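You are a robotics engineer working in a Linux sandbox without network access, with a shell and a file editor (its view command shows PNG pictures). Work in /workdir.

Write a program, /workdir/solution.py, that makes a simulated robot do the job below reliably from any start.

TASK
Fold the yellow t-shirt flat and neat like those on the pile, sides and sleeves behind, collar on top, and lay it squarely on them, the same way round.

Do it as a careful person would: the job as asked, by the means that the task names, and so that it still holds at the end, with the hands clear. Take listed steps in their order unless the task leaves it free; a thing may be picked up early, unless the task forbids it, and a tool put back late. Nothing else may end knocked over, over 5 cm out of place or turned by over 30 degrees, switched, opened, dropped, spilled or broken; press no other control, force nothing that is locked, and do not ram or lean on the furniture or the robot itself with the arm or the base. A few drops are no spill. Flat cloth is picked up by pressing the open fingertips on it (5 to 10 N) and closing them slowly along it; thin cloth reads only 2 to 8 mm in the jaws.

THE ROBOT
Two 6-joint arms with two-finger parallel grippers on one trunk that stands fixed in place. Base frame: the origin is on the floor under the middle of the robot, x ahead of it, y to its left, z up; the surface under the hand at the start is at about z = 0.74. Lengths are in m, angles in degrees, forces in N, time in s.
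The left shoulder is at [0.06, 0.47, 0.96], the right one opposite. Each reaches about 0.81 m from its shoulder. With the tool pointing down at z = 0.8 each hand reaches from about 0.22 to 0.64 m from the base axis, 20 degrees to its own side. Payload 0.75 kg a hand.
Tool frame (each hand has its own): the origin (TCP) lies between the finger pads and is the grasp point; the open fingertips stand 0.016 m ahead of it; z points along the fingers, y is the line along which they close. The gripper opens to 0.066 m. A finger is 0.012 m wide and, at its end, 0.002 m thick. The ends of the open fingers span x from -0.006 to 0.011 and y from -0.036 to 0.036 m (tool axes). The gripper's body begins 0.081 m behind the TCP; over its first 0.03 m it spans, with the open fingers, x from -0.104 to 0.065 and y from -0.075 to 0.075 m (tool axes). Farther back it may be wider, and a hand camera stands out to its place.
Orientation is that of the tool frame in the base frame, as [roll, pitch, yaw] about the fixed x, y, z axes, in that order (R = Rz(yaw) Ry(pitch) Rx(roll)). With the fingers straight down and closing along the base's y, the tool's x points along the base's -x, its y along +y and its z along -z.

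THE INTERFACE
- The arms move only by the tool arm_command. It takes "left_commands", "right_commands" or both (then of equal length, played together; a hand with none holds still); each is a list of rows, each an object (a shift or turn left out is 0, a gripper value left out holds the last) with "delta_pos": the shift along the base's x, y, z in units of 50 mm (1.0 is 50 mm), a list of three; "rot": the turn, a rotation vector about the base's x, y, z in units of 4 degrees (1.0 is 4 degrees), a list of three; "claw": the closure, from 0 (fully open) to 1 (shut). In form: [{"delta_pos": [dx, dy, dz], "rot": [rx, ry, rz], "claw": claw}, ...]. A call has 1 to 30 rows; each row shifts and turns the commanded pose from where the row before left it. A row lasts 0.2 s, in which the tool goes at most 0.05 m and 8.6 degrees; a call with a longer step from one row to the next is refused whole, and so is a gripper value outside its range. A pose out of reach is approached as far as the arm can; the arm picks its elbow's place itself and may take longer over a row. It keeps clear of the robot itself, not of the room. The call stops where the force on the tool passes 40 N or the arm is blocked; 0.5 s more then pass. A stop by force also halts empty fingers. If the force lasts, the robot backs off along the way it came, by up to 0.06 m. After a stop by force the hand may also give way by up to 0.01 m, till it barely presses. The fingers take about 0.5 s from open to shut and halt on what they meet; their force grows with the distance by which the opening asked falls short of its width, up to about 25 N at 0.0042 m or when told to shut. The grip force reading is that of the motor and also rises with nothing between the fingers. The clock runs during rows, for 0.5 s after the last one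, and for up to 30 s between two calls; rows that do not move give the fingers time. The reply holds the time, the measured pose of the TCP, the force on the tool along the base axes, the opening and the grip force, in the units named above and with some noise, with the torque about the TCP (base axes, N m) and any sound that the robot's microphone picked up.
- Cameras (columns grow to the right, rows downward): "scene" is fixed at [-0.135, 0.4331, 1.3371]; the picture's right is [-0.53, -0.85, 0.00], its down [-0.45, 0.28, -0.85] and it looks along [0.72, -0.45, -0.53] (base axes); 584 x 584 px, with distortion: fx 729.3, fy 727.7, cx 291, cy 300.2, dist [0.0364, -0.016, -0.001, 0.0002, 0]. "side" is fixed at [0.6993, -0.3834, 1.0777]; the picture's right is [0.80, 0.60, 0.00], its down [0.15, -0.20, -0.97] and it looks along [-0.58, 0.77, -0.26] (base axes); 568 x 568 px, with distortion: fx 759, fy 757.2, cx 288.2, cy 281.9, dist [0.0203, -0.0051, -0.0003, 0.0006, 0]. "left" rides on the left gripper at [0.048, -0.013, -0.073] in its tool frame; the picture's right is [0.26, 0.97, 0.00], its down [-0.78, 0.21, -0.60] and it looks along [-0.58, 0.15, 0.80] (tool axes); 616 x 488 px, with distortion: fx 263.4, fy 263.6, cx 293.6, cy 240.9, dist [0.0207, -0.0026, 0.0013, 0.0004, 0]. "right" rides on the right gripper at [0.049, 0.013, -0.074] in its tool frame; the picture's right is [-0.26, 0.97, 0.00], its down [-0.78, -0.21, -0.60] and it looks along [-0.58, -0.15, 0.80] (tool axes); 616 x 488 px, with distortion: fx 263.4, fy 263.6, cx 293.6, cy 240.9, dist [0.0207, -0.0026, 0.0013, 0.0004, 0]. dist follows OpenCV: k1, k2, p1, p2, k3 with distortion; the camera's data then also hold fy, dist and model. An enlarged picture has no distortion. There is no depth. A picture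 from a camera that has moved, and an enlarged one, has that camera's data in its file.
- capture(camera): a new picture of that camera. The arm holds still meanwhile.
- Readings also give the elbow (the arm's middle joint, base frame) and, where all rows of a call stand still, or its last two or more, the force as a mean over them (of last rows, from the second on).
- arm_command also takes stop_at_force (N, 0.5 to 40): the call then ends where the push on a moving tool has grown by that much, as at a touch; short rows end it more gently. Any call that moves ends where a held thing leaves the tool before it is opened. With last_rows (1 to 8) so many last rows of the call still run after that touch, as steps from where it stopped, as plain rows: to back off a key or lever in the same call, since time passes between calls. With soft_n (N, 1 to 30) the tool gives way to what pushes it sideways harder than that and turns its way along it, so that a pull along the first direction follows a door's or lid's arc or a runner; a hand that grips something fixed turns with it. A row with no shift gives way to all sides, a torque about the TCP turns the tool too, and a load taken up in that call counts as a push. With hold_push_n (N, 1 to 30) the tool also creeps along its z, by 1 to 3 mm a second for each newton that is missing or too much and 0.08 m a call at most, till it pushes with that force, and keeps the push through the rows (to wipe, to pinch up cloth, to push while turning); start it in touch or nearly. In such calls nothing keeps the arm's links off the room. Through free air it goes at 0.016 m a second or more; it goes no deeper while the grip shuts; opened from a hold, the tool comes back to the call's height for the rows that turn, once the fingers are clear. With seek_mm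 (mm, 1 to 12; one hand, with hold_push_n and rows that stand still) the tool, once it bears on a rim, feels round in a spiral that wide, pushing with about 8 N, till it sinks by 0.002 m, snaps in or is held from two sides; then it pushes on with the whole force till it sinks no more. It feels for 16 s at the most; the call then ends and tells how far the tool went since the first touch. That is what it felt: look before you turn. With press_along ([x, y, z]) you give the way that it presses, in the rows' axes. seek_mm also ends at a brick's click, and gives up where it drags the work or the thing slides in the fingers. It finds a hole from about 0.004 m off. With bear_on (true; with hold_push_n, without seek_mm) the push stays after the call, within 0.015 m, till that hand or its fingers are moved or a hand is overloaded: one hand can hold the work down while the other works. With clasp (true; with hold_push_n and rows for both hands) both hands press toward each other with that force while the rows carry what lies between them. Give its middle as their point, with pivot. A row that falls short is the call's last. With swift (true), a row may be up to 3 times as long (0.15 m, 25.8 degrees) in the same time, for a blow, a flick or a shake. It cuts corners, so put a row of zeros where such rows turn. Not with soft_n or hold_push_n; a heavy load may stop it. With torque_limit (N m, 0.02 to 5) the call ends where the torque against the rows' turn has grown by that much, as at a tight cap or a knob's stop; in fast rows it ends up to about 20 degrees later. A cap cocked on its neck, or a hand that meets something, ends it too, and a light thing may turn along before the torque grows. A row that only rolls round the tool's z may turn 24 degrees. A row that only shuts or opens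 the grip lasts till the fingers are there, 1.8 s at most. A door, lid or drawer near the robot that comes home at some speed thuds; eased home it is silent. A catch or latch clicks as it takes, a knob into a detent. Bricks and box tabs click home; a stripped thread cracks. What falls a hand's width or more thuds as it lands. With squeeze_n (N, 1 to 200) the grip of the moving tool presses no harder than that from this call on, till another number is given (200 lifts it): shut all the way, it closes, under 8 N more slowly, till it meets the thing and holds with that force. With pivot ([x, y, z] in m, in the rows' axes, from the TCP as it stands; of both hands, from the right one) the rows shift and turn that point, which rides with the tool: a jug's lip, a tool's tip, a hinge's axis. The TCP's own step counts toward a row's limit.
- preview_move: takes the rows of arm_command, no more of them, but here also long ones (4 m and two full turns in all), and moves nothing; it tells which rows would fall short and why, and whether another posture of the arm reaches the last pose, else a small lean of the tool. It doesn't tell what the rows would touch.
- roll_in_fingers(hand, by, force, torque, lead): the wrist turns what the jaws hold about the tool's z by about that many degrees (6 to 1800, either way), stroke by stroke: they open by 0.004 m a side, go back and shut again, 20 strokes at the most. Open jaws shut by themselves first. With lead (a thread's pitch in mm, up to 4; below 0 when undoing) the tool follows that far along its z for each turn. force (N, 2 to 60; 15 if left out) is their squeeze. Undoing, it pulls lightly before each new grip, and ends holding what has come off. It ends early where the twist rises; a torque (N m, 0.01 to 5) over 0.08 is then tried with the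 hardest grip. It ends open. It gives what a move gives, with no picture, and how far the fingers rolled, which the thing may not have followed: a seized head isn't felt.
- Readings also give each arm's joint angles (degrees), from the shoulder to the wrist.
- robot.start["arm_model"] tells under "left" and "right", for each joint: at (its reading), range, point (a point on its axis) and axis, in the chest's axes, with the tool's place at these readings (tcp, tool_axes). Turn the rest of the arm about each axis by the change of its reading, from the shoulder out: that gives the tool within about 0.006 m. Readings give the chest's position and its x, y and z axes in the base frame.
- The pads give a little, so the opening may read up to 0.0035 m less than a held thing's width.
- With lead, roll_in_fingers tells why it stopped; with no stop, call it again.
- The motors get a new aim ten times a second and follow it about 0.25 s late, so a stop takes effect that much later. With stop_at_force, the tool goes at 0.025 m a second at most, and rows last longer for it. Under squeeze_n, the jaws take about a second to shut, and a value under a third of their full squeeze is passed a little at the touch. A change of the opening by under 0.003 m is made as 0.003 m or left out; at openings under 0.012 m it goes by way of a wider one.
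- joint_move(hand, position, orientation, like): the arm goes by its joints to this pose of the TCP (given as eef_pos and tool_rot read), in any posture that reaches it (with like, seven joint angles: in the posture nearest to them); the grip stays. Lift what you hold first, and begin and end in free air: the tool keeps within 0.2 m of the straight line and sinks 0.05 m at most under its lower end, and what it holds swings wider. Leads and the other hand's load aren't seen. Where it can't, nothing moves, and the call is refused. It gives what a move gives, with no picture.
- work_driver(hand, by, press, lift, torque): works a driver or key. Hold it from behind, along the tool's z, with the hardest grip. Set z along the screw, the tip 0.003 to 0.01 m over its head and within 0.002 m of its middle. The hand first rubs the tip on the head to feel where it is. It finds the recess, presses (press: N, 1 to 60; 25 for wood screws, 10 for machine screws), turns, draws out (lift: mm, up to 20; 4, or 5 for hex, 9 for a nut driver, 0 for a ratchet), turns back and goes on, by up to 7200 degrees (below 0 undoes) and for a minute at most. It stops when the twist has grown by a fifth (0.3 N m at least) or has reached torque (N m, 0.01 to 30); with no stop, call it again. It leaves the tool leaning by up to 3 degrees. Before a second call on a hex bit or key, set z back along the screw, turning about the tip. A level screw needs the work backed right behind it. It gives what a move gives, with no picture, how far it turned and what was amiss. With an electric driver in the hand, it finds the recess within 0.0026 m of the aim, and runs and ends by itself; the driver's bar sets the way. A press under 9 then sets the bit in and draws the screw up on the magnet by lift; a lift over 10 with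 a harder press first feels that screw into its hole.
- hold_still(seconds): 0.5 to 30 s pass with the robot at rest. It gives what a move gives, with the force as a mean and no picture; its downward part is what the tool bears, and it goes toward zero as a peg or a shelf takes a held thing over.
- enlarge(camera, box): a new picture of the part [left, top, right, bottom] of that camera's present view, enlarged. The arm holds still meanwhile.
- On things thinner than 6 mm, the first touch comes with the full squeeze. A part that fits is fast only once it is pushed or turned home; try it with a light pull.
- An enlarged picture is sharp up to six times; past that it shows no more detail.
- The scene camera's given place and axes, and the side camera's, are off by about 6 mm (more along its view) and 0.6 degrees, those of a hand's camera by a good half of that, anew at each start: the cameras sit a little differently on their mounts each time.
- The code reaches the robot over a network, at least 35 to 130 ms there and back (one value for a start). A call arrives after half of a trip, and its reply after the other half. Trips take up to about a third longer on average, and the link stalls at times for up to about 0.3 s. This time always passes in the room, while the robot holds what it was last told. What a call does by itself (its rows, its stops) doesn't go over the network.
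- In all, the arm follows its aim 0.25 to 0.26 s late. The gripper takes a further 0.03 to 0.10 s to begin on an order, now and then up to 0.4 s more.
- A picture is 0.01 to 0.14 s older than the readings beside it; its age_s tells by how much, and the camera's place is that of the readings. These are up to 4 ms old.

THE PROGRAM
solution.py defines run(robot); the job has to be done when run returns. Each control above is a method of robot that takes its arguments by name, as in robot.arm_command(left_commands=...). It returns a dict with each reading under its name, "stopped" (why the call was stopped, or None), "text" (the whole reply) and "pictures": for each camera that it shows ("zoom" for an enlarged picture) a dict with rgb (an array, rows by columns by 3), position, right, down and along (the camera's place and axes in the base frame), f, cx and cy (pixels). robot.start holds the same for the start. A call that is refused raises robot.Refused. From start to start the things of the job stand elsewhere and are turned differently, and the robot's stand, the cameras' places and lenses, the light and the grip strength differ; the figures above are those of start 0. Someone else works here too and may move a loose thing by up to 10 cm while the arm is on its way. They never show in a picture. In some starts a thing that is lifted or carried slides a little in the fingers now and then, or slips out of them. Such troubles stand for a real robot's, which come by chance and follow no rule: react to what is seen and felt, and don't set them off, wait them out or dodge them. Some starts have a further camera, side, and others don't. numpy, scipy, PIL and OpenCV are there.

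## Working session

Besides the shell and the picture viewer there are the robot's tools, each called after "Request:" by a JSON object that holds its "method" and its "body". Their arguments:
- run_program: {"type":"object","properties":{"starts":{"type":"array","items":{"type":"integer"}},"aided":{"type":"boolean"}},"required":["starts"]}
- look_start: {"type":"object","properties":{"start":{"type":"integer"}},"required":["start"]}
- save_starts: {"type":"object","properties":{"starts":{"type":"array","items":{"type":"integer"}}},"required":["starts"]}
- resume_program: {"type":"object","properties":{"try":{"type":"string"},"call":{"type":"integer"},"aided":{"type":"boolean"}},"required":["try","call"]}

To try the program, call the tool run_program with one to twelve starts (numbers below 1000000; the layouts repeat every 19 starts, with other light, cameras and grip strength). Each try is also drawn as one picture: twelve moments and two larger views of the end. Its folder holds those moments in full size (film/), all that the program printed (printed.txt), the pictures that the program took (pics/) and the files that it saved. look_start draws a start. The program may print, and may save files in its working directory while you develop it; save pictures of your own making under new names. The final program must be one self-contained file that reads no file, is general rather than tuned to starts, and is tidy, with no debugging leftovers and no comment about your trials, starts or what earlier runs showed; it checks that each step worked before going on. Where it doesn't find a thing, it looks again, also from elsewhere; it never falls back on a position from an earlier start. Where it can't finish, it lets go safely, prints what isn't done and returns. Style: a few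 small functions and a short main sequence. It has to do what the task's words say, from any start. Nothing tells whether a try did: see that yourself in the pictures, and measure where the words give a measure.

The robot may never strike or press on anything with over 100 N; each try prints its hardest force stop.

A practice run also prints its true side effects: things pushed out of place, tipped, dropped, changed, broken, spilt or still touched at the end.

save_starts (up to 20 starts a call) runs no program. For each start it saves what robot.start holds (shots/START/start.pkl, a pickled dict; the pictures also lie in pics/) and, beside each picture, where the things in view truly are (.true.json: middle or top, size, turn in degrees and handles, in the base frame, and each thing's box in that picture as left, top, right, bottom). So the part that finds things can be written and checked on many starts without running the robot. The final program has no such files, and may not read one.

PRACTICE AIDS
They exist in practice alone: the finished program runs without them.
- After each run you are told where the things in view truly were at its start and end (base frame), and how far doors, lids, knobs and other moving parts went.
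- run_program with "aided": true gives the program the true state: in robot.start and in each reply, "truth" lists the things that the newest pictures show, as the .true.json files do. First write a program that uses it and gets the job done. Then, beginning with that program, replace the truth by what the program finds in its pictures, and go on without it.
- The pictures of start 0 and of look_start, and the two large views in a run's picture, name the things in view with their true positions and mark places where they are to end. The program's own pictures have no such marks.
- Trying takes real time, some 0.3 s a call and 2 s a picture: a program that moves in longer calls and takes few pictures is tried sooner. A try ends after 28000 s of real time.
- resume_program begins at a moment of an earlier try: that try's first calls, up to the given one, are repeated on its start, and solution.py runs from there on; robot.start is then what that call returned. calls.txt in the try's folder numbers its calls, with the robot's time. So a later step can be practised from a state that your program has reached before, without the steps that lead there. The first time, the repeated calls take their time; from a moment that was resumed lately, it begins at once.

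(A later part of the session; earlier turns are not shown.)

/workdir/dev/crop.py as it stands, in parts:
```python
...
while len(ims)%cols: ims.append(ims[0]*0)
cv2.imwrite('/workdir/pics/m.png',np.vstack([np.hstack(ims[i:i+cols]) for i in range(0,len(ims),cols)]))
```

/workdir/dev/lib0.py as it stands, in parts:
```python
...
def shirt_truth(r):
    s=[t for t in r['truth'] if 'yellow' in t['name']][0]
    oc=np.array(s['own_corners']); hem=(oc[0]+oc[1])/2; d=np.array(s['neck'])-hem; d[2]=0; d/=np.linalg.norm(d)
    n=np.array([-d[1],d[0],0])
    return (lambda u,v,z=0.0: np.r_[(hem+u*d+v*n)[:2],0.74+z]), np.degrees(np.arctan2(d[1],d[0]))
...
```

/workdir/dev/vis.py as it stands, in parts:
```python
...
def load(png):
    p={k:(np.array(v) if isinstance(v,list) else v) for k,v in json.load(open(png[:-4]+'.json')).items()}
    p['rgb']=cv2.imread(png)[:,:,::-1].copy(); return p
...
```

```bash
cd /workdir/dev; python - <<'E'
import pickle,numpy as np,cv2,json
from scipy.spatial.transform import Rotation as Rot
from vis import *
np.set_printoptions(precision=3,suppress=True,linewidth=200)
for s in range(39):
    r=pickle.load(open(f'/workdir/shots/{s}/start.pkl','rb'))
    o=[]
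    for h in ('left','right'):
        p=r['pictures'][h]; R=Rot.from_euler('xyz',r[h+'_tool_rot'],degrees=True)
        o.append('%s f%.0f c(%.0f,%.0f) %s at %s al %s'%(h[0],p['f'],p['cx'],p['cy'],p['rgb'].shape[:2],R.inv().apply(p['position']-r[h+'_eef_pos']),R.inv().apply(p['along']).round(2)))
    print(s,*o,list(r['pictures']), np.round(r['chest position'],3))
E
```

```text
0 l f263 c(294,241) (488, 616) at [ 0.048 -0.012 -0.073] al [-0.58  0.15  0.8 ] r f263 c(294,241) (488, 616) at [ 0.049  0.013 -0.074] al [-0.58 -0.15  0.8 ] ['scene', 'right', 'left', 'side'] [-0.   -0.    0.96]
1 l f263 c(294,241) (488, 616) at [ 0.049 -0.013 -0.074] al [-0.58  0.15  0.8 ] r f263 c(294,241) (488, 616) at [ 0.049  0.013 -0.074] al [-0.58 -0.15  0.8 ] ['scene', 'right', 'left', 'side'] [-0.    0.    0.96]
2 l f263 c(294,241) (488, 616) at [ 0.048 -0.013 -0.074] al [-0.58  0.15  0.8 ] r f263 c(294,241) (488, 616) at [ 0.047  0.013 -0.074] al [-0.58 -0.15  0.8 ] ['scene', 'right', 'left', 'side'] [0.   0.   0.96]
3 l f263 c(294,241) (488, 616) at [ 0.049 -0.013 -0.074] al [-0.58  0.15  0.8 ] r f263 c(294,241) (488, 616) at [ 0.049  0.013 -0.075] al [-0.58 -0.15  0.8 ] ['scene', 'right', 'left', 'side'] [-0.    0.    0.96]
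4 l f263 c(294,241) (488, 616) at [ 0.048 -0.013 -0.074] al [-0.58  0.15  0.8 ] r f263 c(294,241) (488, 616) at [ 0.049  0.012 -0.074] al [-0.58 -0.15  0.8 ] ['scene', 'right', 'left', 'side'] [0.   0.   0.96]
5 l f263 c(294,241) (488, 616) at [ 0.049 -0.013 -0.074] al [-0.58  0.15  0.8 ] r f263 c(294,241) (488, 616) at [ 0.048  0.013 -0.074] al [-0.58 -0.15  0.8 ] ['scene', 'right', 'left', 'side'] [-0.   -0.    0.96]
6 l f263 c(294,241) (488, 616) at [ 0.048 -0.013 -0.074] al [-0.58  0.15  0.8 ] r f263 c(294,241) (488, 616) at [ 0.048  0.012 -0.075] al [-0.58 -0.15  0.8 ] ['scene', 'right', 'left', 'side'] [-0.   -0.    0.96]
7 l f263 c(294,241) (488, 616) at [ 0.048 -0.013 -0.074] al [-0.58  0.15  0.8 ] r f263 c(294,241) (488, 616) at [ 0.048  0.013 -0.074] al [-0.58 -0.15  0.8 ] ['scene', 'right', 'left', 'side'] [0.   0.   0.96]
8 l f263 c(294,241) (488, 616) at [ 0.048 -0.013 -0.074] al [-0.58  0.15  0.8 ] r f263 c(294,241) (488, 616) at [ 0.048  0.013 -0.074] al [-0.58 -0.15  0.8 ] ['scene', 'right', 'left', 'side'] [0.   0.   0.96]
9 l f263 c(294,241) (488, 616) at [ 0.049 -0.013 -0.074] al [-0.58  0.15  0.8 ] r f263 c(294,241) (488, 616) at [ 0.048  0.013 -0.074] al [-0.58 -0.15  0.8 ] ['scene', 'right', 'left', 'side'] [0.   0.   0.96]
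10 l f263 c(294,241) (488, 616) at [ 0.048 -0.013 -0.072] al [-0.58  0.15  0.8 ] r f263 c(294,241) (488, 616) at [ 0.049  0.013 -0.074] al [-0.58 -0.15  0.8 ] ['scene', 'right', 'left', 'side'] [0.   0.   0.96]
11 l f263 c(294,241) (488, 616) at [ 0.048 -0.013 -0.074] al [-0.58  0.15  0.8 ] r f263 c(294,241) (488, 616) at [ 0.049  0.012 -0.074] al [-0.58 -0.15  0.8 ] ['scene', 'right', 'left', 'side'] [-0.   -0.    0.96]
12 l f263 c(294,241) (488, 616) at [ 0.048 -0.013 -0.074] al [-0.58  0.15  0.8 ] r f263 c(294,241) (488, 616) at [ 0.049  0.012 -0.075] al [-0.58 -0.15  0.8 ] ['scene', 'right', 'left', 'side'] [0.   0.   0.96]
13 l f263 c(294,241) (488, 616) at [ 0.049 -0.013 -0.074] al [-0.58  0.15  0.8 ] r f263 c(294,241) (488, 616) at [ 0.049  0.014 -0.075] al [-0.58 -0.15  0.8 ] ['scene', 'right', 'left', 'side'] [-0.    0.    0.96]
14 l f263 c(294,241) (488, 616) at [ 0.049 -0.013 -0.074] al [-0.58  0.15  0.8 ] r f263 c(294,241) (488, 616) at [ 0.049  0.013 -0.074] al [-0.58 -0.15  0.8 ] ['scene', 'right', 'left', 'side'] [-0.    0.    0.96]
15 l f263 c(294,241) (488, 616) at [ 0.049 -0.013 -0.074] al [-0.58  0.15  0.8 ] r f263 c(294,241) (488, 616) at [ 0.049  0.012 -0.075] al [-0.58 -0.15  0.8 ] ['scene', 'right', 'left', 'side'] [-0.   -0.    0.96]
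16 l f263 c(294,241) (488, 616) at [ 0.049 -0.013 -0.074] al [-0.58  0.15  0.8 ] r f263 c(294,241) (488, 616) at [ 0.05   0.013 -0.074] al [-0.58 -0.15  0.8 ] ['scene', 'right', 'left', 'side'] [ 0.   -0.    0.96]
17 l f263 c(294,241) (488, 616) at [ 0.048 -0.013 -0.074] al [-0.58  0.15  0.8 ] r f263 c(294,241) (488, 616) at [ 0.049  0.012 -0.074] al [-0.58 -0.15  0.8 ] ['scene', 'right', 'left', 'side'] [-0.   -0.    0.96]
18 l f263 c(294,241) (488, 616) at [ 0.049 -0.013 -0.074] al [-0.58  0.15  0.8 ] r f263 c(294,241) (488, 616) at [ 0.05   0.013 -0.075] al [-0.58 -0.15  0.8 ] ['scene', 'right', 'left', 'side'] [0.   0.   0.96]
19 l f263 c(294,241) (488, 616) at [ 0.049 -0.013 -0.074] al [-0.58  0.15  0.8 ] r f263 c(294,241) (488, 616) at [ 0.049  0.013 -0.074] al [-0.58 -0.15  0.8 ] ['scene', 'right', 'left', 'side'] [-0.    0.    0.96]
20 l f263 c(294,241) (488, 616) at [ 0.048 -0.013 -0.074] al [-0.58  0.15  0.8 ] r f263 c(294,241) (488, 616) at [ 0.048  0.012 -0.072] al [-0.58 -0.15  0.8 ] ['scene', 'right', 'left', 'side'] [-0.    0.    0.96]
21 l f263 c(294,241) (488, 616) at [ 0.049 -0.013 -0.074] al [-0.58  0.15  0.8 ] r f263 c(294,241) (488, 616) at [ 0.048  0.013 -0.074] al [-0.58 -0.15  0.8 ] ['scene', 'right', 'left', 'side'] [-0.    0.    0.96]
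22 l f263 c(294,241) (488, 616) at [ 0.048 -0.013 -0.074] al [-0.58  0.15  0.8 ] r f263 c(294,241) (488, 616) at [ 0.049  0.012 -0.074] al [-0.58 -0.15  0.8 ] ['scene', 'right', 'left', 'side'] [ 0.   -0.    0.96]
23 l f263 c(294,241) (488, 616) at [ 0.049 -0.013 -0.074] al [-0.58  0.15  0.8 ] r f263 c(294,241) (488, 616) at [ 0.048  0.013 -0.074] al [-0.58 -0.15  0.8 ] ['scene', 'right', 'left', 'side'] [-0.   -0.    0.96]
24 l f263 c(294,241) (488, 616) at [ 0.049 -0.013 -0.074] al [-0.58  0.15  0.8 ] r f263 c(294,241) (488, 616) at [ 0.05   0.013 -0.074] al [-0.58 -0.15  0.8 ] ['scene', 'right', 'left', 'side'] [-0.   -0.    0.96]
25 l f263 c(294,241) (488, 616) at [ 0.049 -0.013 -0.074] al [-0.58  0.15  0.8 ] r f263 c(294,241) (488, 616) at [ 0.048  0.014 -0.074] al [-0.58 -0.15  0.8 ] ['scene', 'right', 'left', 'side'] [-0.   -0.    0.96]
26 l f263 c(294,241) (488, 616) at [ 0.049 -0.013 -0.074] al [-0.58  0.15  0.8 ] r f263 c(294,241) (488, 616) at [ 0.049  0.014 -0.074] al [-0.58 -0.15  0.8 ] ['scene', 'right', 'left', 'side'] [-0.   -0.    0.96]
27 l f263 c(294,241) (488, 616) at [ 0.049 -0.013 -0.074] al [-0.58  0.15  0.8 ] r f263 c(294,241) (488, 616) at [ 0.048  0.013 -0.074] al [-0.58 -0.15  0.8 ] ['scene', 'right', 'left', 'side'] [-0.   -0.    0.96]
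28 l f263 c(294,241) (488, 616) at [ 0.049 -0.013 -0.074] al [-0.58  0.15  0.8 ] r f263 c(294,241) (488, 616) at [ 0.049  0.014 -0.075] al [-0.58 -0.15  0.8 ] ['scene', 'right', 'left', 'side'] [0.   0.   0.96]
29 l f263 c(294,241) (488, 616) at [ 0.047 -0.012 -0.073] al [-0.58  0.15  0.8 ] r f263 c(294,241) (488, 616) at [ 0.049  0.012 -0.074] al [-0.58 -0.15  0.8 ] ['scene', 'right', 'left', 'side'] [0.   0.   0.96]
30 l f263 c(294,241) (488, 616) at [ 0.048 -0.013 -0.074] al [-0.58  0.15  0.8 ] r f263 c(294,241) (488, 616) at [ 0.05   0.012 -0.074] al [-0.58 -0.15  0.8 ] ['scene', 'right', 'left', 'side'] [ 0.   -0.    0.96]
31 l f263 c(294,241) (488, 616) at [ 0.048 -0.013 -0.073] al [-0.58  0.15  0.8 ] r f263 c(294,241) (488, 616) at [ 0.048  0.014 -0.074] al [-0.58 -0.15  0.8 ] ['scene', 'right', 'left', 'side'] [-0.   -0.    0.96]
32 l f263 c(294,241) (488, 616) at [ 0.048 -0.013 -0.073] al [-0.58  0.15  0.8 ] r f263 c(294,241) (488, 616) at [ 0.047  0.013 -0.075] al [-0.58 -0.15  0.8 ] ['scene', 'right', 'left', 'side'] [ 0.   -0.    0.96]
33 l f263 c(294,241) (488, 616) at [ 0.049 -0.013 -0.074] al [-0.58  0.15  0.8 ] r f263 c(294,241) (488, 616) at [ 0.049  0.012 -0.074] al [-0.58 -0.15  0.8 ] ['scene', 'right', 'left', 'side'] [0.   0.   0.96]
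34 l f263 c(294,241) (488, 616) at [ 0.048 -0.013 -0.074] al [-0.58  0.15  0.8 ] r f263 c(294,241) (488, 616) at [ 0.048  0.012 -0.074] al [-0.58 -0.15  0.8 ] ['scene', 'right', 'left', 'side'] [-0.   -0.    0.96]
35 l f263 c(294,241) (488, 616) at [ 0.049 -0.013 -0.074] al [-0.58  0.15  0.8 ] r f263 c(294,241) (488, 616) at [ 0.047  0.013 -0.075] al [-0.58 -0.15  0.8 ] ['scene', 'right', 'left', 'side'] [-0.   -0.    0.96]
36 l f263 c(294,241) (488, 616) at [ 0.049 -0.013 -0.073] al [-0.58  0.15  0.8 ] r f263 c(294,241) (488, 616) at [ 0.048  0.014 -0.074] al [-0.58 -0.15  0.8 ] ['scene', 'right', 'left', 'side'] [-0.   -0.    0.96]
37 l f263 c(294,241) (488, 616) at [ 0.049 -0.013 -0.074] al [-0.58  0.15  0.8 ] r f263 c(294,241) (488, 616) at [ 0.048  0.013 -0.074] al [-0.58 -0.15  0.8 ] ['scene', 'right', 'left', 'side'] [-0.    0.    0.96]
38 l f263 c(294,241) (488, 616) at [ 0.049 -0.013 -0.074] al [-0.58  0.15  0.8 ] r f263 c(294,241) (488, 616) at [ 0.049  0.013 -0.074] al [-0.58 -0.15  0.8 ] ['scene', 'right', 'left', 'side'] [0.   0.   0.96]
```

```bash
cd /workdir/dev; python - <<'E'
import cv2,numpy as np,glob,pickle
ims=[]
for s in (0,13,7,2):
    r=pickle.load(open(f'/workdir/shots/{s}/start.pkl','rb'))
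    im=r['pictures']['right']['rgb'][:,:,::-1].copy(); cv2.putText(im,str(s),(3,16),0,0.6,(0,255,0),2); ims.append(im); print(cv2.imread(f'/workdir/shots/{s}/pics/000_right.png').shape, r['right_grip_width'])
cv2.imwrite('/workdir/pics/m.png',np.vstack([np.hstack(ims[i:i+2]) for i in range(0,4,2)]))
E
```

```text
(488, 616, 3) 0.0661
(488, 616, 3) 0.066
(488, 616, 3) 0.0659
(488, 616, 3) 0.066
```

View /workdir/pics/m.png

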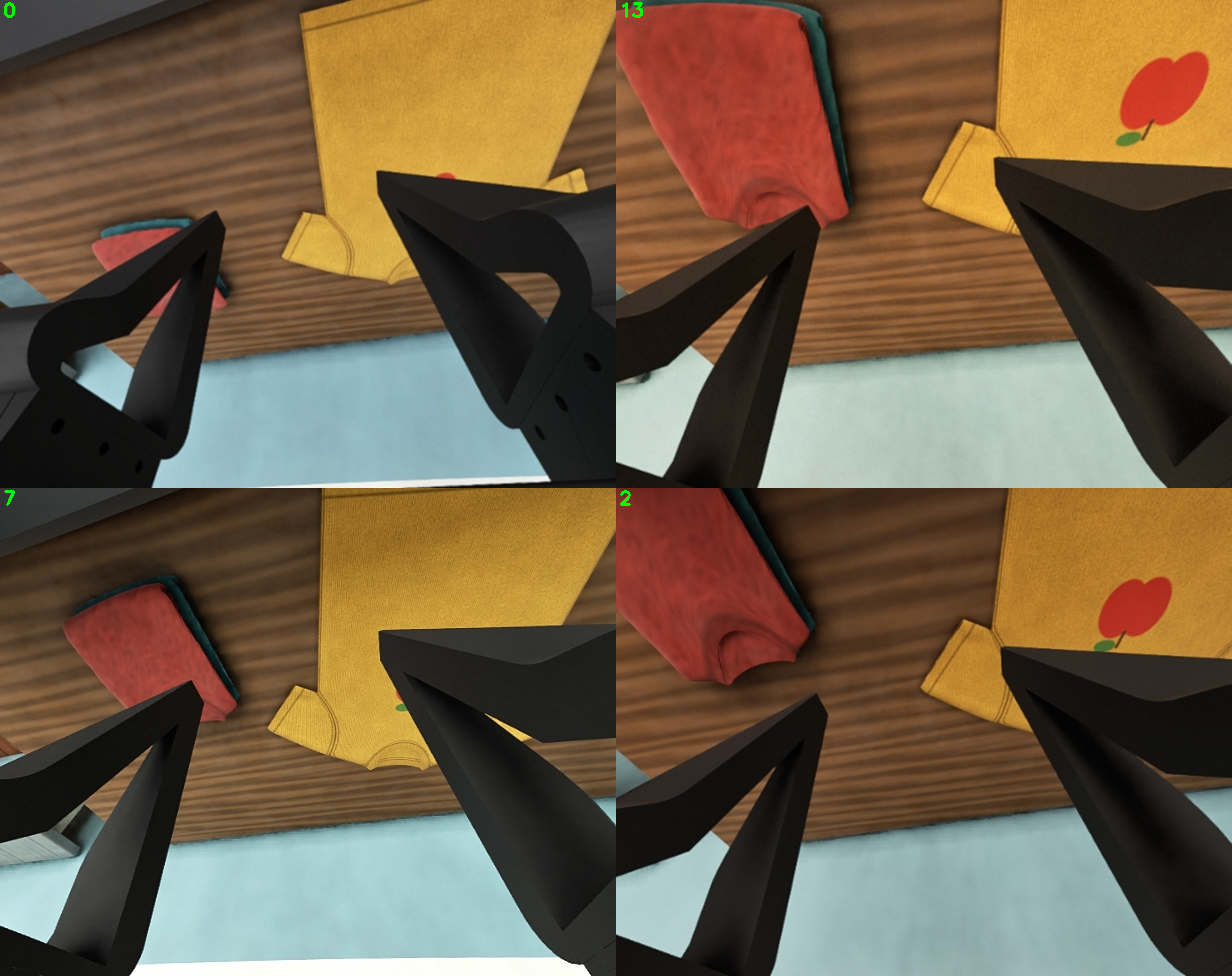

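```bash
cd /workdir/dev; cat > seg0.py <<'E'
import cv2,numpy as np,pickle
def feats(rgb):
    L=np.log(cv2.GaussianBlur(rgb.astype(np.float32),(0,0),0.8)+6)
    return L[...,1]-L[...,2], L[...,0]-L[...,1], L[...,1]
if __name__=='__main__':
    H=np.zeros((300,300))
    for s in range(39):
        r=pickle.load(open(f'/workdir/shots/{s}/start.pkl','rb'))
        for h in ('left','right'):
            gb,rg,g=feats(r['pictures'][h]['rgb'])
            k=g>np.log(30)
            hh,_,_=np.histogram2d(gb[k],rg[k],bins=300,range=[[-0.6,2.4],[-1,2]]); H+=hh
    im=cv2.applyColorMap((np.log1p(H)/np.log1p(H).max()*255).astype(np.uint8),cv2.COLORMAP_JET)
    im=cv2.resize(im,None,fx=3,fy=3,interpolation=0)
    for v in np.arange(-0.5,2.4,0.25): cv2.putText(im,'gb%.2f'%v,(0,int((v+0.6)*300)),0,0.4,(255,255,255)); cv2.line(im,(50,int((v+0.6)*300)),(900,int((v+0.6)*300)),(90,90,90))
    for v in np.arange(-0.75,2,0.25): cv2.putText(im,'%.2f'%v,(int((v+1)*300),890),0,0.4,(255,255,255)); cv2.line(im,(int((v+1)*300),0),(int((v+1)*300),880),(90,90,90))
    cv2.imwrite('/workdir/pics/m.png',im)
E
python seg0.py
```

```text
(no output)
```

View /workdir/pics/m.png

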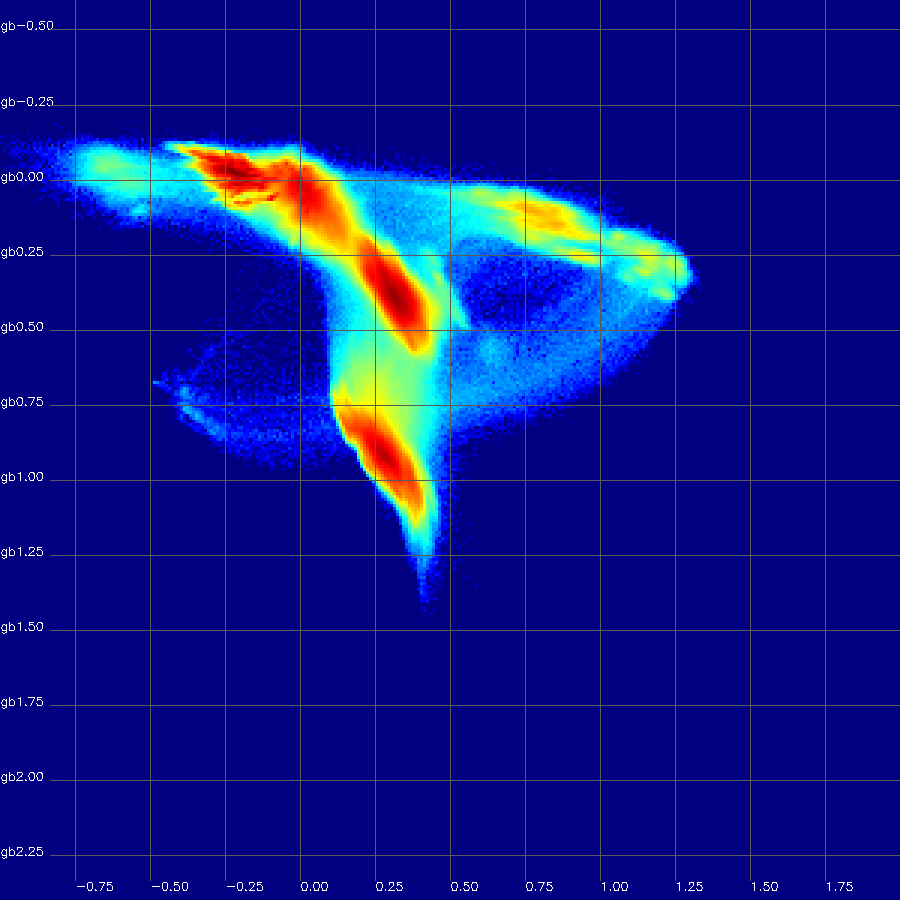

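```bash
cd /workdir/dev; cat > cal0.py <<'E'
import cv2,numpy as np,pickle,glob,sys
from scipy.spatial.transform import Rotation as Rot
from scipy.optimize import least_squares
np.set_printoptions(precision=1,suppress=True,linewidth=200)
def classes(rgb):
    L=np.log(cv2.GaussianBlur(rgb.astype(np.float32),(0,0),0.8)+6)
    gb,rg=L[...,1]-L[...,2],L[...,0]-L[...,1]
    yellow=(gb-1.4*rg>0.25)&(gb>0.45)
    table=(gb>0.14)&(rg>0.12)&(rg<0.55)&~yellow&(L[...,0]>np.log(50))
    red=(rg-gb>0.35)&(rg>0.5)
    return yellow,table,red
def edge(rgb):
    y,t,r=classes(rgb)
    y=cv2.morphologyEx(y.astype(np.uint8),cv2.MORPH_OPEN,np.ones((3,3),np.uint8))
    cs,_=cv2.findContours(y,cv2.RETR_EXTERNAL,cv2.CHAIN_APPROX_NONE); out=[]
    for c in cs:
        if cv2.contourArea(c)<200: continue
        c=c[:,0].astype(float); tg=np.roll(c,-3,0)-np.roll(c,3,0); n=np.c_[-tg[:,1],tg[:,0]]; n/=np.linalg.norm(n,axis=1)[:,None]+1e-9
        ok=np.ones(len(c),bool)
        for k in (4,6):
            q=np.round(c+k*n).astype(int); ins=(q[:,0]>=0)&(q[:,1]>=0)&(q[:,0]<y.shape[1])&(q[:,1]<y.shape[0]); q[~ins]=0
            ok&=ins&t[q[:,1],q[:,0]]
        out.append((c+0.5*n)[ok])
    return np.vstack(out) if out else np.zeros((0,2))
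def rays(p,px):
    K=np.array([[p['f'],0,p['cx']],[0,p['fy'],p['cy']],[0,0,1]])
    n=cv2.undistortPoints(px.reshape(-1,1,2).astype(float),K,p['dist'])[:,0]
    return n[:,:1]*p['right']+n[:,1:]*p['down']+p['along']
HALF=np.array([(0,0.166),(0.265,0.166),(0.252,0.20),(0.346,0.255),(0.412,0.145),(0.452,0.055),(0.435,0.0)])
def poly(H): return np.vstack([H,H[-2::-1]*[1,-1]])
def sdist(P,Q):
    A=Q; B=np.roll(Q,-1,0); d=B-A
    t=np.clip(((P[:,None]-A)*d).sum(2)/(d*d).sum(1),0,1); e=P[:,None]-A-t[...,None]*d
    D=np.linalg.norm(e,axis=2); i=D.argmin(1); k=np.arange(len(P))
    return D[k,i]*np.sign(d[i,0]*e[k,i,1]-d[i,1]*e[k,i,0])
def truthframe(tr):
    s=[t for t in tr if 'yellow' in t['name']][0]
    oc=np.array(s['own_corners']); hem=(oc[0]+oc[1])[:2]/2; d=np.array(s['neck'])[:2]-hem; d/=np.linalg.norm(d)
    return hem,np.array([d,[-d[1],d[0]]])
def plane(o,D,x,z=0.743):
    D=Rot.from_rotvec(x[:3]).apply(D); o=o+x[3:6]
    return (o+D*((z-o[2])/np.minimum(D[:,2],-0.05))[:,None])[:,:2]
if __name__=='__main__':
    ALL=[]
    for f in sorted(glob.glob('/workdir/runs/017_*/data.pkl')):
        d=pickle.load(open(f,'rb')); hem,M=truthframe(d['start']['truth']); print(f)
        for s in sorted(d['shots'],key=lambda s:s['hand']):
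            p=s['pic']; px=edge(s['rgb'])[::3]
            if len(px)<60: continue
            D=rays(p,px); o=p['position']; rng=np.linalg.norm(plane(o,D,np.zeros(6))-o[:2],axis=1); w=1/np.hypot(rng,o[2]-0.743)
            def res(x): return np.r_[sdist((plane(o,D,x)-hem)@M.T,poly(HALF))*w/0.005,x[:3]/0.07,x[3:]/0.012]
            x=np.zeros(6)
            for fs in (10,3,1): r=least_squares(res,x,loss='soft_l1',f_scale=fs,x_scale=[1,1,1,.3,.3,.3]); x=r.x
            R=Rot.from_euler('xyz',s['rot'],degrees=True)
            print(s['hand'][0],s['tag'],'n',len(px),'rms %.2f'%np.median(np.abs(r.fun[:-6])),'rot',np.degrees(x[:3]),'tool',R.inv().apply(np.degrees(x[:3])),'t',x[3:]*1000,'tool',R.inv().apply(x[3:]*1000),'q',np.array(s['q']).round(0))
            ALL.append((f,s['hand'],s['tag'],x,(plane(o,D,x)-hem)@M.T))
    pickle.dump(ALL,open('all.pkl','wb'))
    im=np.full((1100,1200,3),255,np.uint8); T=lambda P:np.c_[600-P[:,1]*2000,1000-P[:,0]*2000].astype(int)
    for a in ALL:
        for q in T(a[4]):
            if 0<=q[0]<1200 and 0<=q[1]<1100: im[q[1],q[0]]=0
    cv2.polylines(im,[T(poly(HALF))],True,(0,0,255)); cv2.imwrite('/workdir/pics/m.png',im)
E
python cal0.py
```

```text
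/workdir/runs/017_start0/data.pkl
l A n 241 rms 0.29 rot [-1.4  0.   3.8] tool [ 2.  -0.3 -3.5] t [-9.1  5.8 11.4] tool [11.8  4.  -9.6] q [ 43.  25.   0.  44.   7. 119.  36.]
l B n 196 rms 0.62 rot [-2.9  0.6  3.7] tool [ 2.1 -0.1 -4.2] t [ 1.1  1.1 -4.2] tool [-0.1  1.4  4.3] q [33.  3.  0. 72. -2. 93. 23.]
l C n 256 rms 0.74 rot [-1.8  1.6  4. ] tool [ 1.2 -1.6 -4.3] t [ 1.4  1.2 11.6] tool [ -1.1   1.4 -11.6] q [ 21.   5.   0.  81.   9.  90. -59.]
l D n 206 rms 0.35 rot [-5.6 -3.7  2.7] tool [ 6.7 -0.3 -2.8] t [-19.2  22.8  -5.8] tool [ 5.2 29.3  6. ] q [29. 36.  0. 53. -1. 92. 59.]
l E n 290 rms 0.51 rot [-1.3  1.   4.8] tool [ 1.7 -0.  -4.7] t [-6.   2.2 10.5] tool [  6.2  -2.1 -10.4] q [57. 18.  0. 82.  0. 81. 17.]
l F n 213 rms 0.71 rot [-13.8  -8.1  -3.3] tool [13.7 -8.8  0.8] t [  3.1  30.5 -38.5] tool [ 7.9 33.9 34.8] q [25. 55.  0. 48. -0. 63. 21.]
l G n 227 rms 0.41 rot [-2.   1.1  5.9] tool [ 2.   1.1 -5.9] t [-4.2 -1.3 16.7] tool [  3.9  -1.4 -16.8] q [ 49.   0.   0. 131.  -1.  48.  46.]
l H n 274 rms 0.39 rot [-0.3  0.1  3.8] tool [ 1.3  0.2 -3.6] t [-4.5 -5.4 11.8] tool [  6.4  -5.4 -10.9] q [ 40.  18.   0.  68.   5. 107.  31.]
r A n 200 rms 0.45 rot [ 1.4  0.1 -0. ] tool [-1.4 -0.1  0. ] t [ 13.6 -10.3  -8.1] tool [-12.  -13.6   5.1] q [ 48.  24.   0.  46.  10. 100.  43.]
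r B n 192 rms 0.74 rot [-0.1 -1.4 -0.3] tool [ 0.4 -1.4  0.2] t [-2.9  5.1 -7.8] tool [3.7 5.2 7.4] q [ 48.  23.   0.  45.  -6. 100.  37.]
r C n 236 rms 0.58 rot [-1.1 -1.   0.2] tool [ 1.1  0.9 -0.4] t [ 1.9  1.1 10.1] tool [-3.3 -1.5 -9.7] q [ 38.  20.   0.  59.   8.  94. -41.]
r D n 263 rms 0.22 rot [-0.7 -1.1  0. ] tool [ 1.1 -0.6 -0. ] t [-6.9  3.1  8.9] tool [ 4.5  6.2 -8.8] q [62. 31.  0. 60.  1. 89. 32.]
r E n 137 rms 0.62 rot [ -3.1 -10.8  -0.8] tool [ -4.5 -10.3  -0.4] t [-49.2  23.7 -33.5] tool [ 54.  -17.6  29.7] q [39. 38.  0. 48. -0. 86. 78.]
r F n 232 rms 0.34 rot [ 1.1 -0.4  0.4] tool [-1.1 -0.4 -0.4] t [-7.8 -0.2 12.2] tool [  7.7  -0.7 -12.2] q [71. 37.  0. 73. -0. 70. 75.]
r G n 199 rms 0.01 rot [ 0. -0. -0.] tool [-0. -0.  0.] t [  71.9  -61.4 -153.7] tool [-56.4 -75.6 153.9] q [39. 54.  0. 49.  0. 67. 43.]
r H n 69 rms 0.18 rot [-2.2 -0.6  0.2] tool [ 2.1 -0.6  0.3] t [ 6.9 26.4 -2. ] tool [-7.1 26.4  0.7] q [  8.  -1.   0.  81.   3. 113.   9.]
r I n 73 rms 0.37 rot [-1.7 -1.8 -1.8] tool [ 1.9 -1.8  1.5] t [-15.6  26.6  -4. ] tool [16.1 26.5  2.5] q [ 8. -2.  0. 82. -0. 94.  8.]
/workdir/runs/017_start11/data.pkl
l A n 184 rms 0.20 rot [-2.2 -0.   1.6] tool [ 2.4 -0.4 -1.2] t [ 0.4 -0.8  0.4] tool [-0.5 -0.7 -0.4] q [ 43.  24.   0.  46.   7. 118.  36.]
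l B n 194 rms 0.67 rot [-3.   1.1  1.3] tool [ 2.8  0.5 -1.9] t [20.   0.9  0.5] tool [-19.3   4.4   3. ] q [33.  3.  0. 73. -2. 94. 23.]
l C n 163 rms 0.77 rot [-2.4  0.1  3. ] tool [-0.1 -2.3 -3.1] t [ 5.4 -7.5 -1.8] tool [-7.9  4.   3.3] q [ 21.   4.   0.  81.  10.  90. -59.]
l D n 234 rms 0.28 rot [-6.5 -4.9 -0.3] tool [ 8.1 -1.   0.2] t [-14.4  34.4 -18.2] tool [-4.5 36.9 18.4] q [29. 36.  0. 52. -0. 92. 58.]
l E n 254 rms 0.52 rot [-2.4  1.6  2.3] tool [ 2.9 -0.3 -2.2] t [11.3 -2.6  1.9] tool [-10.3   5.2  -2.1] q [56. 18.  0. 83.  0. 80. 17.]
l F n 218 rms 0.81 rot [-13.6  -9.3  -5.9] tool [14.7 -9.3  1.8] t [ 16.9  29.9 -42.2] tool [-0.2 35.5 41.2] q [19. 56.  0. 47.  0. 55. 17.]
l G n 187 rms 0.69 rot [-6.1  4.9  4.8] tool [ 6.2  4.7 -4.8] t [17.   2.9 43.9] tool [-16.9   3.6 -43.9] q [ 38.   1.   0. 131.  -0.  48.  36.]
l H n 263 rms 0.37 rot [-2.6 -0.1  1.6] tool [ 2.8 -0.5 -0.9] t [ 1.5  2.3 -0.2] tool [-1.2  2.6  0. ] q [ 39.  18.   0.  69.   5. 107.  31.]
r A n 193 rms 0.36 rot [-2.5 -2.2 -0.6] tool [ 2.8 -1.9  0.2] t [ 15.   -3.4 -12.7] tool [-14.5  -8.2  11.1] q [ 48.  25.   0.  46.  10. 100.  43.]
r B n 169 rms 0.68 rot [-3.2 -4.2 -1.3] tool [ 4.  -3.6  0.2] t [ -3.6   6.5 -16.4] tool [ 6.3  6.3 15.7] q [ 48.  23.   0.  44.  -7. 100.  37.]
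r C n 192 rms 0.60 rot [-4.  -2.   0.4] tool [ 2.5  3.6 -0.8] t [5.7 2.2 3.3] tool [-3.7 -5.2 -2.8] q [ 37.  20.   0.  58.   8.  95. -42.]
r D n 167 rms 0.62 rot [-2.9 -4.1  0.6] tool [ 4.6 -2.  -0.7] t [ 2.7  2.9 -1.8] tool [-3.8  1.1  1.8] q [62. 32.  0. 59.  0. 89. 32.]
r E n 120 rms 0.44 rot [-0.2 -8.5  0.9] tool [-5.4 -6.5 -1.5] t [ -4.7 -11.3 -65.1] tool [ -1.3 -19.9  63.1] q [39. 39.  0. 47. -0. 87. 79.]
r F n 186 rms 1.23 rot [ 3.   0.4 -0.8] tool [-3.   0.5  0.8] t [26.2 -9.7 35.5] tool [-26.9  -8.6 -35.3] q [67. 49.  0. 50. -0. 81. 70.]
r G n 247 rms 1.03 rot [-21.8  57.8 -10.8] tool [30.4 51.4 19.4] t [206.3 118.3  38.9] tool [-191.8  119.    84.5] q [39. 56.  0. 48.  0. 45. 41.]
/workdir/runs/017_start14/data.pkl
l A n 195 rms 0.33 rot [-1.7  1.3  2.2] tool [ 2.3  0.9 -1.8] t [ 19.   18.6 -10.5] tool [-17.3  21.7   7. ] q [ 43.  25.   0.  43.   8. 119.  37.]
l B n 188 rms 0.55 rot [-1.6 -0.8  2.6] tool [ 0.9 -1.2 -2.8] t [  2.    2.3 -21.7] tool [ 2.6  3.5 21.5] q [33.  3.  0. 72. -2. 94. 23.]
l C n 206 rms 0.73 rot [-2.   1.   2.7] tool [ 0.9 -1.8 -2.9] t [ 10.5  -0.3 -15.8] tool [ 0.7 10.6 15.8] q [ 21.   5.   0.  80.  10.  91. -59.]
l D n 179 rms 0.51 rot [ -0.2 -13.    2.2] tool [  6.6 -11.2  -2.2] t [-55.2   2.5 -53.3] tool [46.9 30.  53. ] q [28. 35.  0. 54. -0. 91. 58.]
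l E n 227 rms 0.71 rot [0.4 1.1 3.3] tool [ 0.4  1.1 -3.3] t [13.9 -2.3 -1.9] tool [-12.2   7.1   1.6] q [57. 18.  0. 83.  1. 80. 17.]
l F n 226 rms 0.74 rot [-12.4  -8.7  -6.5] tool [13.7 -8.4  3.7] t [ 21.   29.  -52.7] tool [-0.8 40.4 49.2] q [31. 55.  0. 49.  1. 53. 27.]
l G n 170 rms 0.52 rot [-0.8 -0.7  3.6] tool [ 0.7 -0.8 -3.6] t [ 18.3   7.3 -16.4] tool [-17.8   8.3  16.5] q [ 58.   9.   0. 120.   0.  51.  55.]
l H n 173 rms 0.44 rot [-1.6  0.7  2.5] tool [ 2.3  0.5 -2. ] t [ 15.9  14.4 -12.4] tool [-16.1  16.4   9.3] q [ 39.  18.   0.  68.   6. 108.  31.]
r A n 200 rms 0.45 rot [ 1.4 -1.  -3.2] tool [-1.2 -1.9  2.9] t [ 18.5   0.2 -11.9] tool [-18.1  -5.2  11.3] q [ 48.  24.   0.  46.  10. 100.  43.]
r B n 189 rms 0.55 rot [ 1.6 -5.1 -2.6] tool [-0.1 -5.4  2.5] t [ -5.6   4.5 -26.8] tool [11.   4.5 25.1] q [ 48.  23.   0.  45.  -7. 100.  37.]
r C n 223 rms 0.81 rot [ 1.4 -2.1 -3. ] tool [ 2.4 -1.8  2.6] t [  7.6   5.7 -20.1] tool [-3.2 -6.9 20.9] q [ 37.  20.   0.  59.   8.  94. -42.]
r D n 220 rms 0.56 rot [ 0.3 -2.2 -2.5] tool [ 0.8 -2.   2.5] t [10.8 12.9 -6.9] tool [-15.8   5.8   6.8] q [62. 32.  0. 59.  1. 89. 32.]
r E n 180 rms 0.50 rot [ -0.6 -16.4  -0.9] tool [-10.  -13.   -0.3] t [-55.9   0.2 -60.4] tool [ 45.1 -42.7  54. ] q [39. 40.  0. 46. -0. 87. 78.]
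r F n 198 rms 2.66 rot [ 8.4 -2.3 -2.9] tool [-8.5 -1.8  3. ] t [ 10.3 -16.7  -1.5] tool [-11.3 -16.1   1.8] q [68. 25.  0. 94. -0. 61. 72.]
r G n 200 rms 0.00 rot [-0. -0. -0.] tool [ 0. -0.  0.] t [ 102.6  -11.2 -162. ] tool [-103.4   -4.6  161.8] q [33. 50.  0. 54.  0. 76. 37.]
r H n 60 rms 0.33 rot [-4.1 -2.1 -2.4] tool [ 3.5 -2.1  3.2] t [12.2 20.9 -8.9] tool [-13.9  20.9   6.1] q [  8.  -1.   0.  81.   2. 113.   9.]
r I n 81 rms 0.43 rot [-2.6 -2.9 -4.8] tool [ 3.1 -2.9  4.4] t [-0.6 25.6 -6.3] tool [ 1.3 25.5  6.5] q [ 8. -2.  0. 82. -1. 93.  8.]
/workdir/runs/017_start18/data.pkl
l A n 248 rms 0.27 rot [ 0.9 -3.2 -1.1] tool [-1.6 -3.   0.9] t [-7.5 -1.5  0.3] tool [ 7.2 -2.6  1. ] q [ 43.  24.   0.  44.   8. 118.  37.]
l B n 191 rms 0.79 rot [ 1.9 -1.6 -1. ] tool [-1.9 -1.2  1.4] t [11.8 -3.7 -0.8] tool [-11.9  -1.6   3.2] q [33.  3.  0. 73. -2. 94. 22.]
l C n 279 rms 0.50 rot [ 2.1 -1.8 -1.7] tool [-1.8  1.8  2. ] t [ 7.9 -5.7  7.7] tool [-8.3  6.7 -6.4] q [ 21.   4.   0.  80.  10.  90. -59.]
l D n 192 rms 0.54 rot [-0.3 -8.2 -3.3] tool [ 4.4 -7.   3.2] t [-30.   15.8 -20.3] tool [18.3 28.6 20.2] q [29. 35.  0. 53. -0. 92. 58.]
l E n 219 rms 0.56 rot [ 0.6 -2.3 -2.4] tool [-1.9 -1.4  2.4] t [7.7 1.4 2. ] tool [-5.   6.  -2.1] q [57. 18.  0. 83.  0. 80. 17.]
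l F n 211 rms 0.61 rot [ -7.6 -14.6 -11.1] tool [ 11.3 -12.6  10.5] t [  3.9  32.8 -49.9] tool [ 6.  39.2 44.8] q [25. 54.  0. 49.  0. 60. 28.]
l G n 183 rms 0.62 rot [-0.2 -3.1 -3.2] tool [ 0.4 -3.1  3.1] t [ 4.8  6.  -5. ] tool [-5.2  5.7  5.1] q [ 54.   7.   0. 123.  -1.  50.  58.]
l H n 243 rms 0.48 rot [ 1.5 -2.3 -1.6] tool [-2.2 -2.1  1. ] t [ 1.5 -4.8  1.7] tool [-1.7 -4.4 -2.4] q [ 40.  18.   0.  68.   5. 107.  31.]
r A n 200 rms 0.33 rot [ 3.4 -0.2  2. ] tool [-3.4 -0.1 -2. ] t [ 17.5  -4.6 -11.1] tool [-16.5  -9.4   9.4] q [ 48.  23.   0.  47.  10. 100.  43.]
r B n 184 rms 0.69 rot [ 1.8 -0.7  2.5] tool [-2.2 -0.9 -2.1] t [  8.9   3.9 -11.5] tool [-6.4  1.8 13.5] q [ 48.  23.   0.  45.  -7. 100.  37.]
r C n 219 rms 0.63 rot [ 1.2 -0.9  2.4] tool [ 0.2 -1.3 -2.5] t [ 7.2  7.8 -0.5] tool [-8.7 -5.7  2. ] q [ 38.  20.   0.  59.   8.  94. -41.]
r D n 160 rms 0.36 rot [ 1.5 -0.5  1.7] tool [-1.  -1.2 -1.7] t [-6.1  8.5  0.3] tool [ 1.  10.4 -0.3] q [62. 32.  0. 59.  1. 90. 31.]
r E n 154 rms 0.50 rot [ 0.8 -9.7  2. ] tool [-6.9 -6.7 -2.7] t [-32.4  10.  -44.2] tool [ 32.7 -18.6  41.1] q [39. 39.  0. 47. -0. 86. 78.]
r F n 152 rms 0.37 rot [ 2.8 -2.1  2.2] tool [-2.7 -2.3 -2.2] t [ 19.1  -3.3 -25.5] tool [-18.8  -4.5  25.5] q [65. 31.  0. 83. -0. 66. 62.]
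r G n 203 rms 0.90 rot [ 5.  -6.6  4.1] tool [-5.7 -6.2 -3.9] t [  5.5 -10.2 -31.5] tool [  3.4 -16.   29.3] q [35. 55.  0. 47.  1. 59. 32.]
r I n 102 rms 0.32 rot [-1.2 -4.9  0.8] tool [ 1.  -4.9 -1. ] t [-20.1  39.4 -21.3] tool [22.6 39.  19.3] q [ 8. -2.  0. 82. -0. 94.  8.]
/workdir/runs/017_start4/data.pkl
l A n 215 rms 0.54 rot [ 2.3 -2.3  1.4] tool [-2.4 -1.9 -1.7] t [ 0.7 -4.6 -7.7] tool [-2.7 -4.2  7.5] q [ 43.  24.   0.  46.   7. 117.  36.]
l B n 199 rms 0.64 rot [ 1.5 -2.3  1.3] tool [-2.  -2.1 -0.9] t [  9.3  -1.4 -23.1] tool [-4.9  1.2 24.5] q [33.  3.  0. 72. -2. 94. 22.]
l C n 262 rms 0.51 rot [3.9 0.5 0.4] tool [-0.3  3.9 -0.5] t [ 12.3 -15.2   4.3] tool [-17.6   9.3  -1.1] q [ 21.   4.   0.  81.  10.  90. -59.]
l D n 175 rms 0.50 rot [  0.9 -11.5  -0.2] tool [  5.  -10.4   0.2] t [-38.4  12.1 -46.5] tool [27.4 29.8 46.3] q [28. 35.  0. 54. -0. 91. 58.]
l E n 262 rms 0.84 rot [ 1.8 -2.2 -0.2] tool [-2.8 -0.6  0.1] t [ 6.  -3.8 -3.4] tool [-7.1  0.8  3.3] q [57. 18.  0. 82.  0. 81. 17.]
l F n 206 rms 0.64 rot [ -7.4 -11.3  -7.9] tool [  9.2 -10.6   6.9] t [  9.7  22.6 -44.6] tool [ 7.1 30.3 40.4] q [28. 56.  0. 48.  0. 55. 24.]
l G n 176 rms 0.55 rot [ 0.8 -1.9 -1.5] tool [-1.  -1.8  1.5] t [ 23.6   2.5 -12.1] tool [-23.2   4.2  12.2] q [ 54.   6.   0. 124.  -0.  49.  50.]
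l H n 212 rms 0.53 rot [ 3.5 -1.8  0.4] tool [-3.5 -1.1 -1.4] t [ 6.5 -9.8 -3.5] tool [-8.6 -8.7  1. ] q [ 39.  18.   0.  68.   5. 107.  31.]
r A n 206 rms 0.34 rot [ 1.4 -1.3 -0.5] tool [-1.2 -1.5  0.1] t [ 18.9  -3.  -22.1] tool [-17.8 -10.8  20.5] q [ 48.  23.   0.  46.  10. 100.  43.]
r B n 196 rms 0.74 rot [-0.2 -2.2 -0.3] tool [ 0.6 -2.1  0.1] t [ 10.6  10.  -18.1] tool [-7.9  7.2 20.7] q [ 48.  23.   0.  45.  -6. 100.  36.]
r C n 247 rms 0.58 rot [-1.5 -1.4  0.3] tool [ 1.6  1.3 -0.5] t [14.9 12.8 -7.5] tool [-13.7 -12.7   9.7] q [ 38.  20.   0.  59.   8.  94. -42.]
r D n 246 rms 0.42 rot [-0.8 -2.5  0.7] tool [ 2.  -1.8 -0.7] t [-0.8 10.9 -6.5] tool [-4.9  9.8  6.6] q [62. 32.  0. 59.  1. 89. 32.]
r E n 158 rms 0.55 rot [ -2.4 -13.6   0.7] tool [ -7.  -11.8  -2. ] t [-48.   13.6 -54.4] tool [ 47.3 -27.2  49.8] q [39. 38.  0. 48. -0. 86. 79.]
r F n 175 rms 0.36 rot [ 1.3 -4.3  1.6] tool [-1.6 -4.2 -1.7] t [ 22.1  -8.8 -35.4] tool [-22.5  -7.3  35.4] q [69. 29.  0. 86. -0. 64. 73.]
r G n 193 rms 0.00 rot [-0.  0. -0.] tool [0. 0. 0.] t [  -7.8  -15.4 -160.2] tool [ 11.3 -21.5 159.3] q [35. 54.  0. 48.  0. 76. 39.]
r H n 67 rms 0.18 rot [-2.7 -1.8  0.2] tool [ 2.7 -1.8  0.4] t [ 7.2 13.2 -3.4] tool [-7.8 13.2  1.9] q [  8.  -1.   0.  81.   3. 113.   9.]
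r I n 80 rms 0.40 rot [-4.2 -3.  -1.6] tool [ 4.4 -3.   1.1] t [-9.8 38.4 -6.5] tool [10.5 38.3  5.8] q [ 8. -2.  0. 82. -0. 94.  8.]
/workdir/runs/017_start8/data.pkl
l A n 267 rms 0.36 rot [ 1.2  1.3 -0.3] tool [-1.   1.5  0.1] t [-0.6  6.1  6.7] tool [ 2.8  5.7 -6.5] q [ 43.  24.   0.  44.   8. 119.  37.]
l B n 190 rms 0.68 rot [0.4 3.9 0.3] tool [ 0.2  3.9 -0.5] t [23.6  3.6  0. ] tool [-22.2   7.7   4. ] q [33.  3.  0. 73. -2. 94. 22.]
l C n 260 rms 0.54 rot [ 1.   3.1 -0.5] tool [ 2.9  1.5 -0.1] t [ 8.1 -1.1 10.9] tool [ -4.4   7.7 -10.4] q [ 20.   4.   0.  81.  10.  90. -59.]
l D n 185 rms 0.34 rot [-2.  -4.  -0.9] tool [ 3.8 -2.4  0.9] t [-23.   21.7 -21.9] tool [ 9.1 30.2 22. ] q [29. 35.  0. 53. -0. 92. 59.]
l E n 303 rms 0.38 rot [1.7 1.6 0.5] tool [-0.3  2.3 -0.6] t [2.3 5.5 6.8] tool [ 1.9  5.6 -6.8] q [57. 18.  0. 82.  0. 80. 17.]
l F n 206 rms 0.51 rot [-9.8 -8.3 -8.3] tool [11.9 -7.6  5.9] t [ 10.5  33.  -46.9] tool [ 6.6 40.3 41.7] q [26. 55.  0. 48.  0. 55. 23.]
l G n 278 rms 0.32 rot [1.1 2.3 0.8] tool [-1.   2.4 -0.8] t [ 3.8  2.9 14.2] tool [ -3.7   3.1 -14.1] q [ 51.   5.   0. 125.  -0.  49.  48.]
l H n 311 rms 0.31 rot [ 1.8  1.9 -0.1] tool [-1.5  2.2 -0.2] t [ 4.3 -2.4 10.6] tool [ -1.9  -1.2 -11.5] q [ 40.  18.   0.  68.   5. 107.  31.]
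r A n 202 rms 0.34 rot [ 4.9  1.1 -0.9] tool [-5.   0.2  1.1] t [ 13.7 -10.   -6.8] tool [-12.2 -13.1   4. ] q [ 48.  24.   0.  46.  10. 100.  43.]
r B n 185 rms 0.83 rot [ 3.6  0.5 -0.6] tool [-3.4 -0.1  1.5] t [ 9.5  3.4 -6.7] tool [-8.1  1.4  8.9] q [ 48.  23.   0.  45.  -7. 100.  37.]
r C n 270 rms 0.52 rot [ 3.   0.2 -0.8] tool [-0.6 -3.   0.9] t [1.5 6.  3. ] tool [-6.7 -0.4 -1.8] q [ 38.  20.   0.  59.   8.  94. -41.]
r D n 267 rms 0.20 rot [ 2.7  0.8 -1.6] tool [-2.7 -0.7  1.6] t [-5.6  8.8  5.8] tool [ 0.4 10.5 -5.7] q [62. 32.  0. 59.  0. 89. 32.]
r E n 157 rms 0.54 rot [  0.5 -11.4  -1. ] tool [-7.7 -8.5  0.3] t [-46.1  16.7 -44. ] tool [ 47.5 -22.2  39.9] q [39. 39.  0. 47. -0. 87. 79.]
r F n 305 rms 0.29 rot [ 2.8  0.2 -2. ] tool [-2.8  0.3  2.1] t [-5.1  5.7 -1.1] tool [5.4 5.4 1.1] q [68. 33.  0. 79. -0. 67. 71.]
r G n 210 rms 0.00 rot [ 0. -0. -0.] tool [ 0. -0.  0.] t [  73.2  -60.2 -152.1] tool [-55.3 -73.9 153.6] q [36. 55.  0. 47.  0. 68. 39.]
r H n 65 rms 0.14 rot [ 1.2 -1.6 -0.8] tool [-1.3 -1.6  0.5] t [ 6.1 17.2 -1.5] tool [-6.2 17.2  0.3] q [  8.  -1.   0.  81.   3. 113.   9.]
r I n 89 rms 0.42 rot [-0.6 -4.1 -2.6] tool [ 0.9 -4.1  2.4] t [-21.8  41.4   2.6] tool [21.5 41.3 -5.1] q [ 8. -2.  0. 81. -1. 94.  8.]
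```

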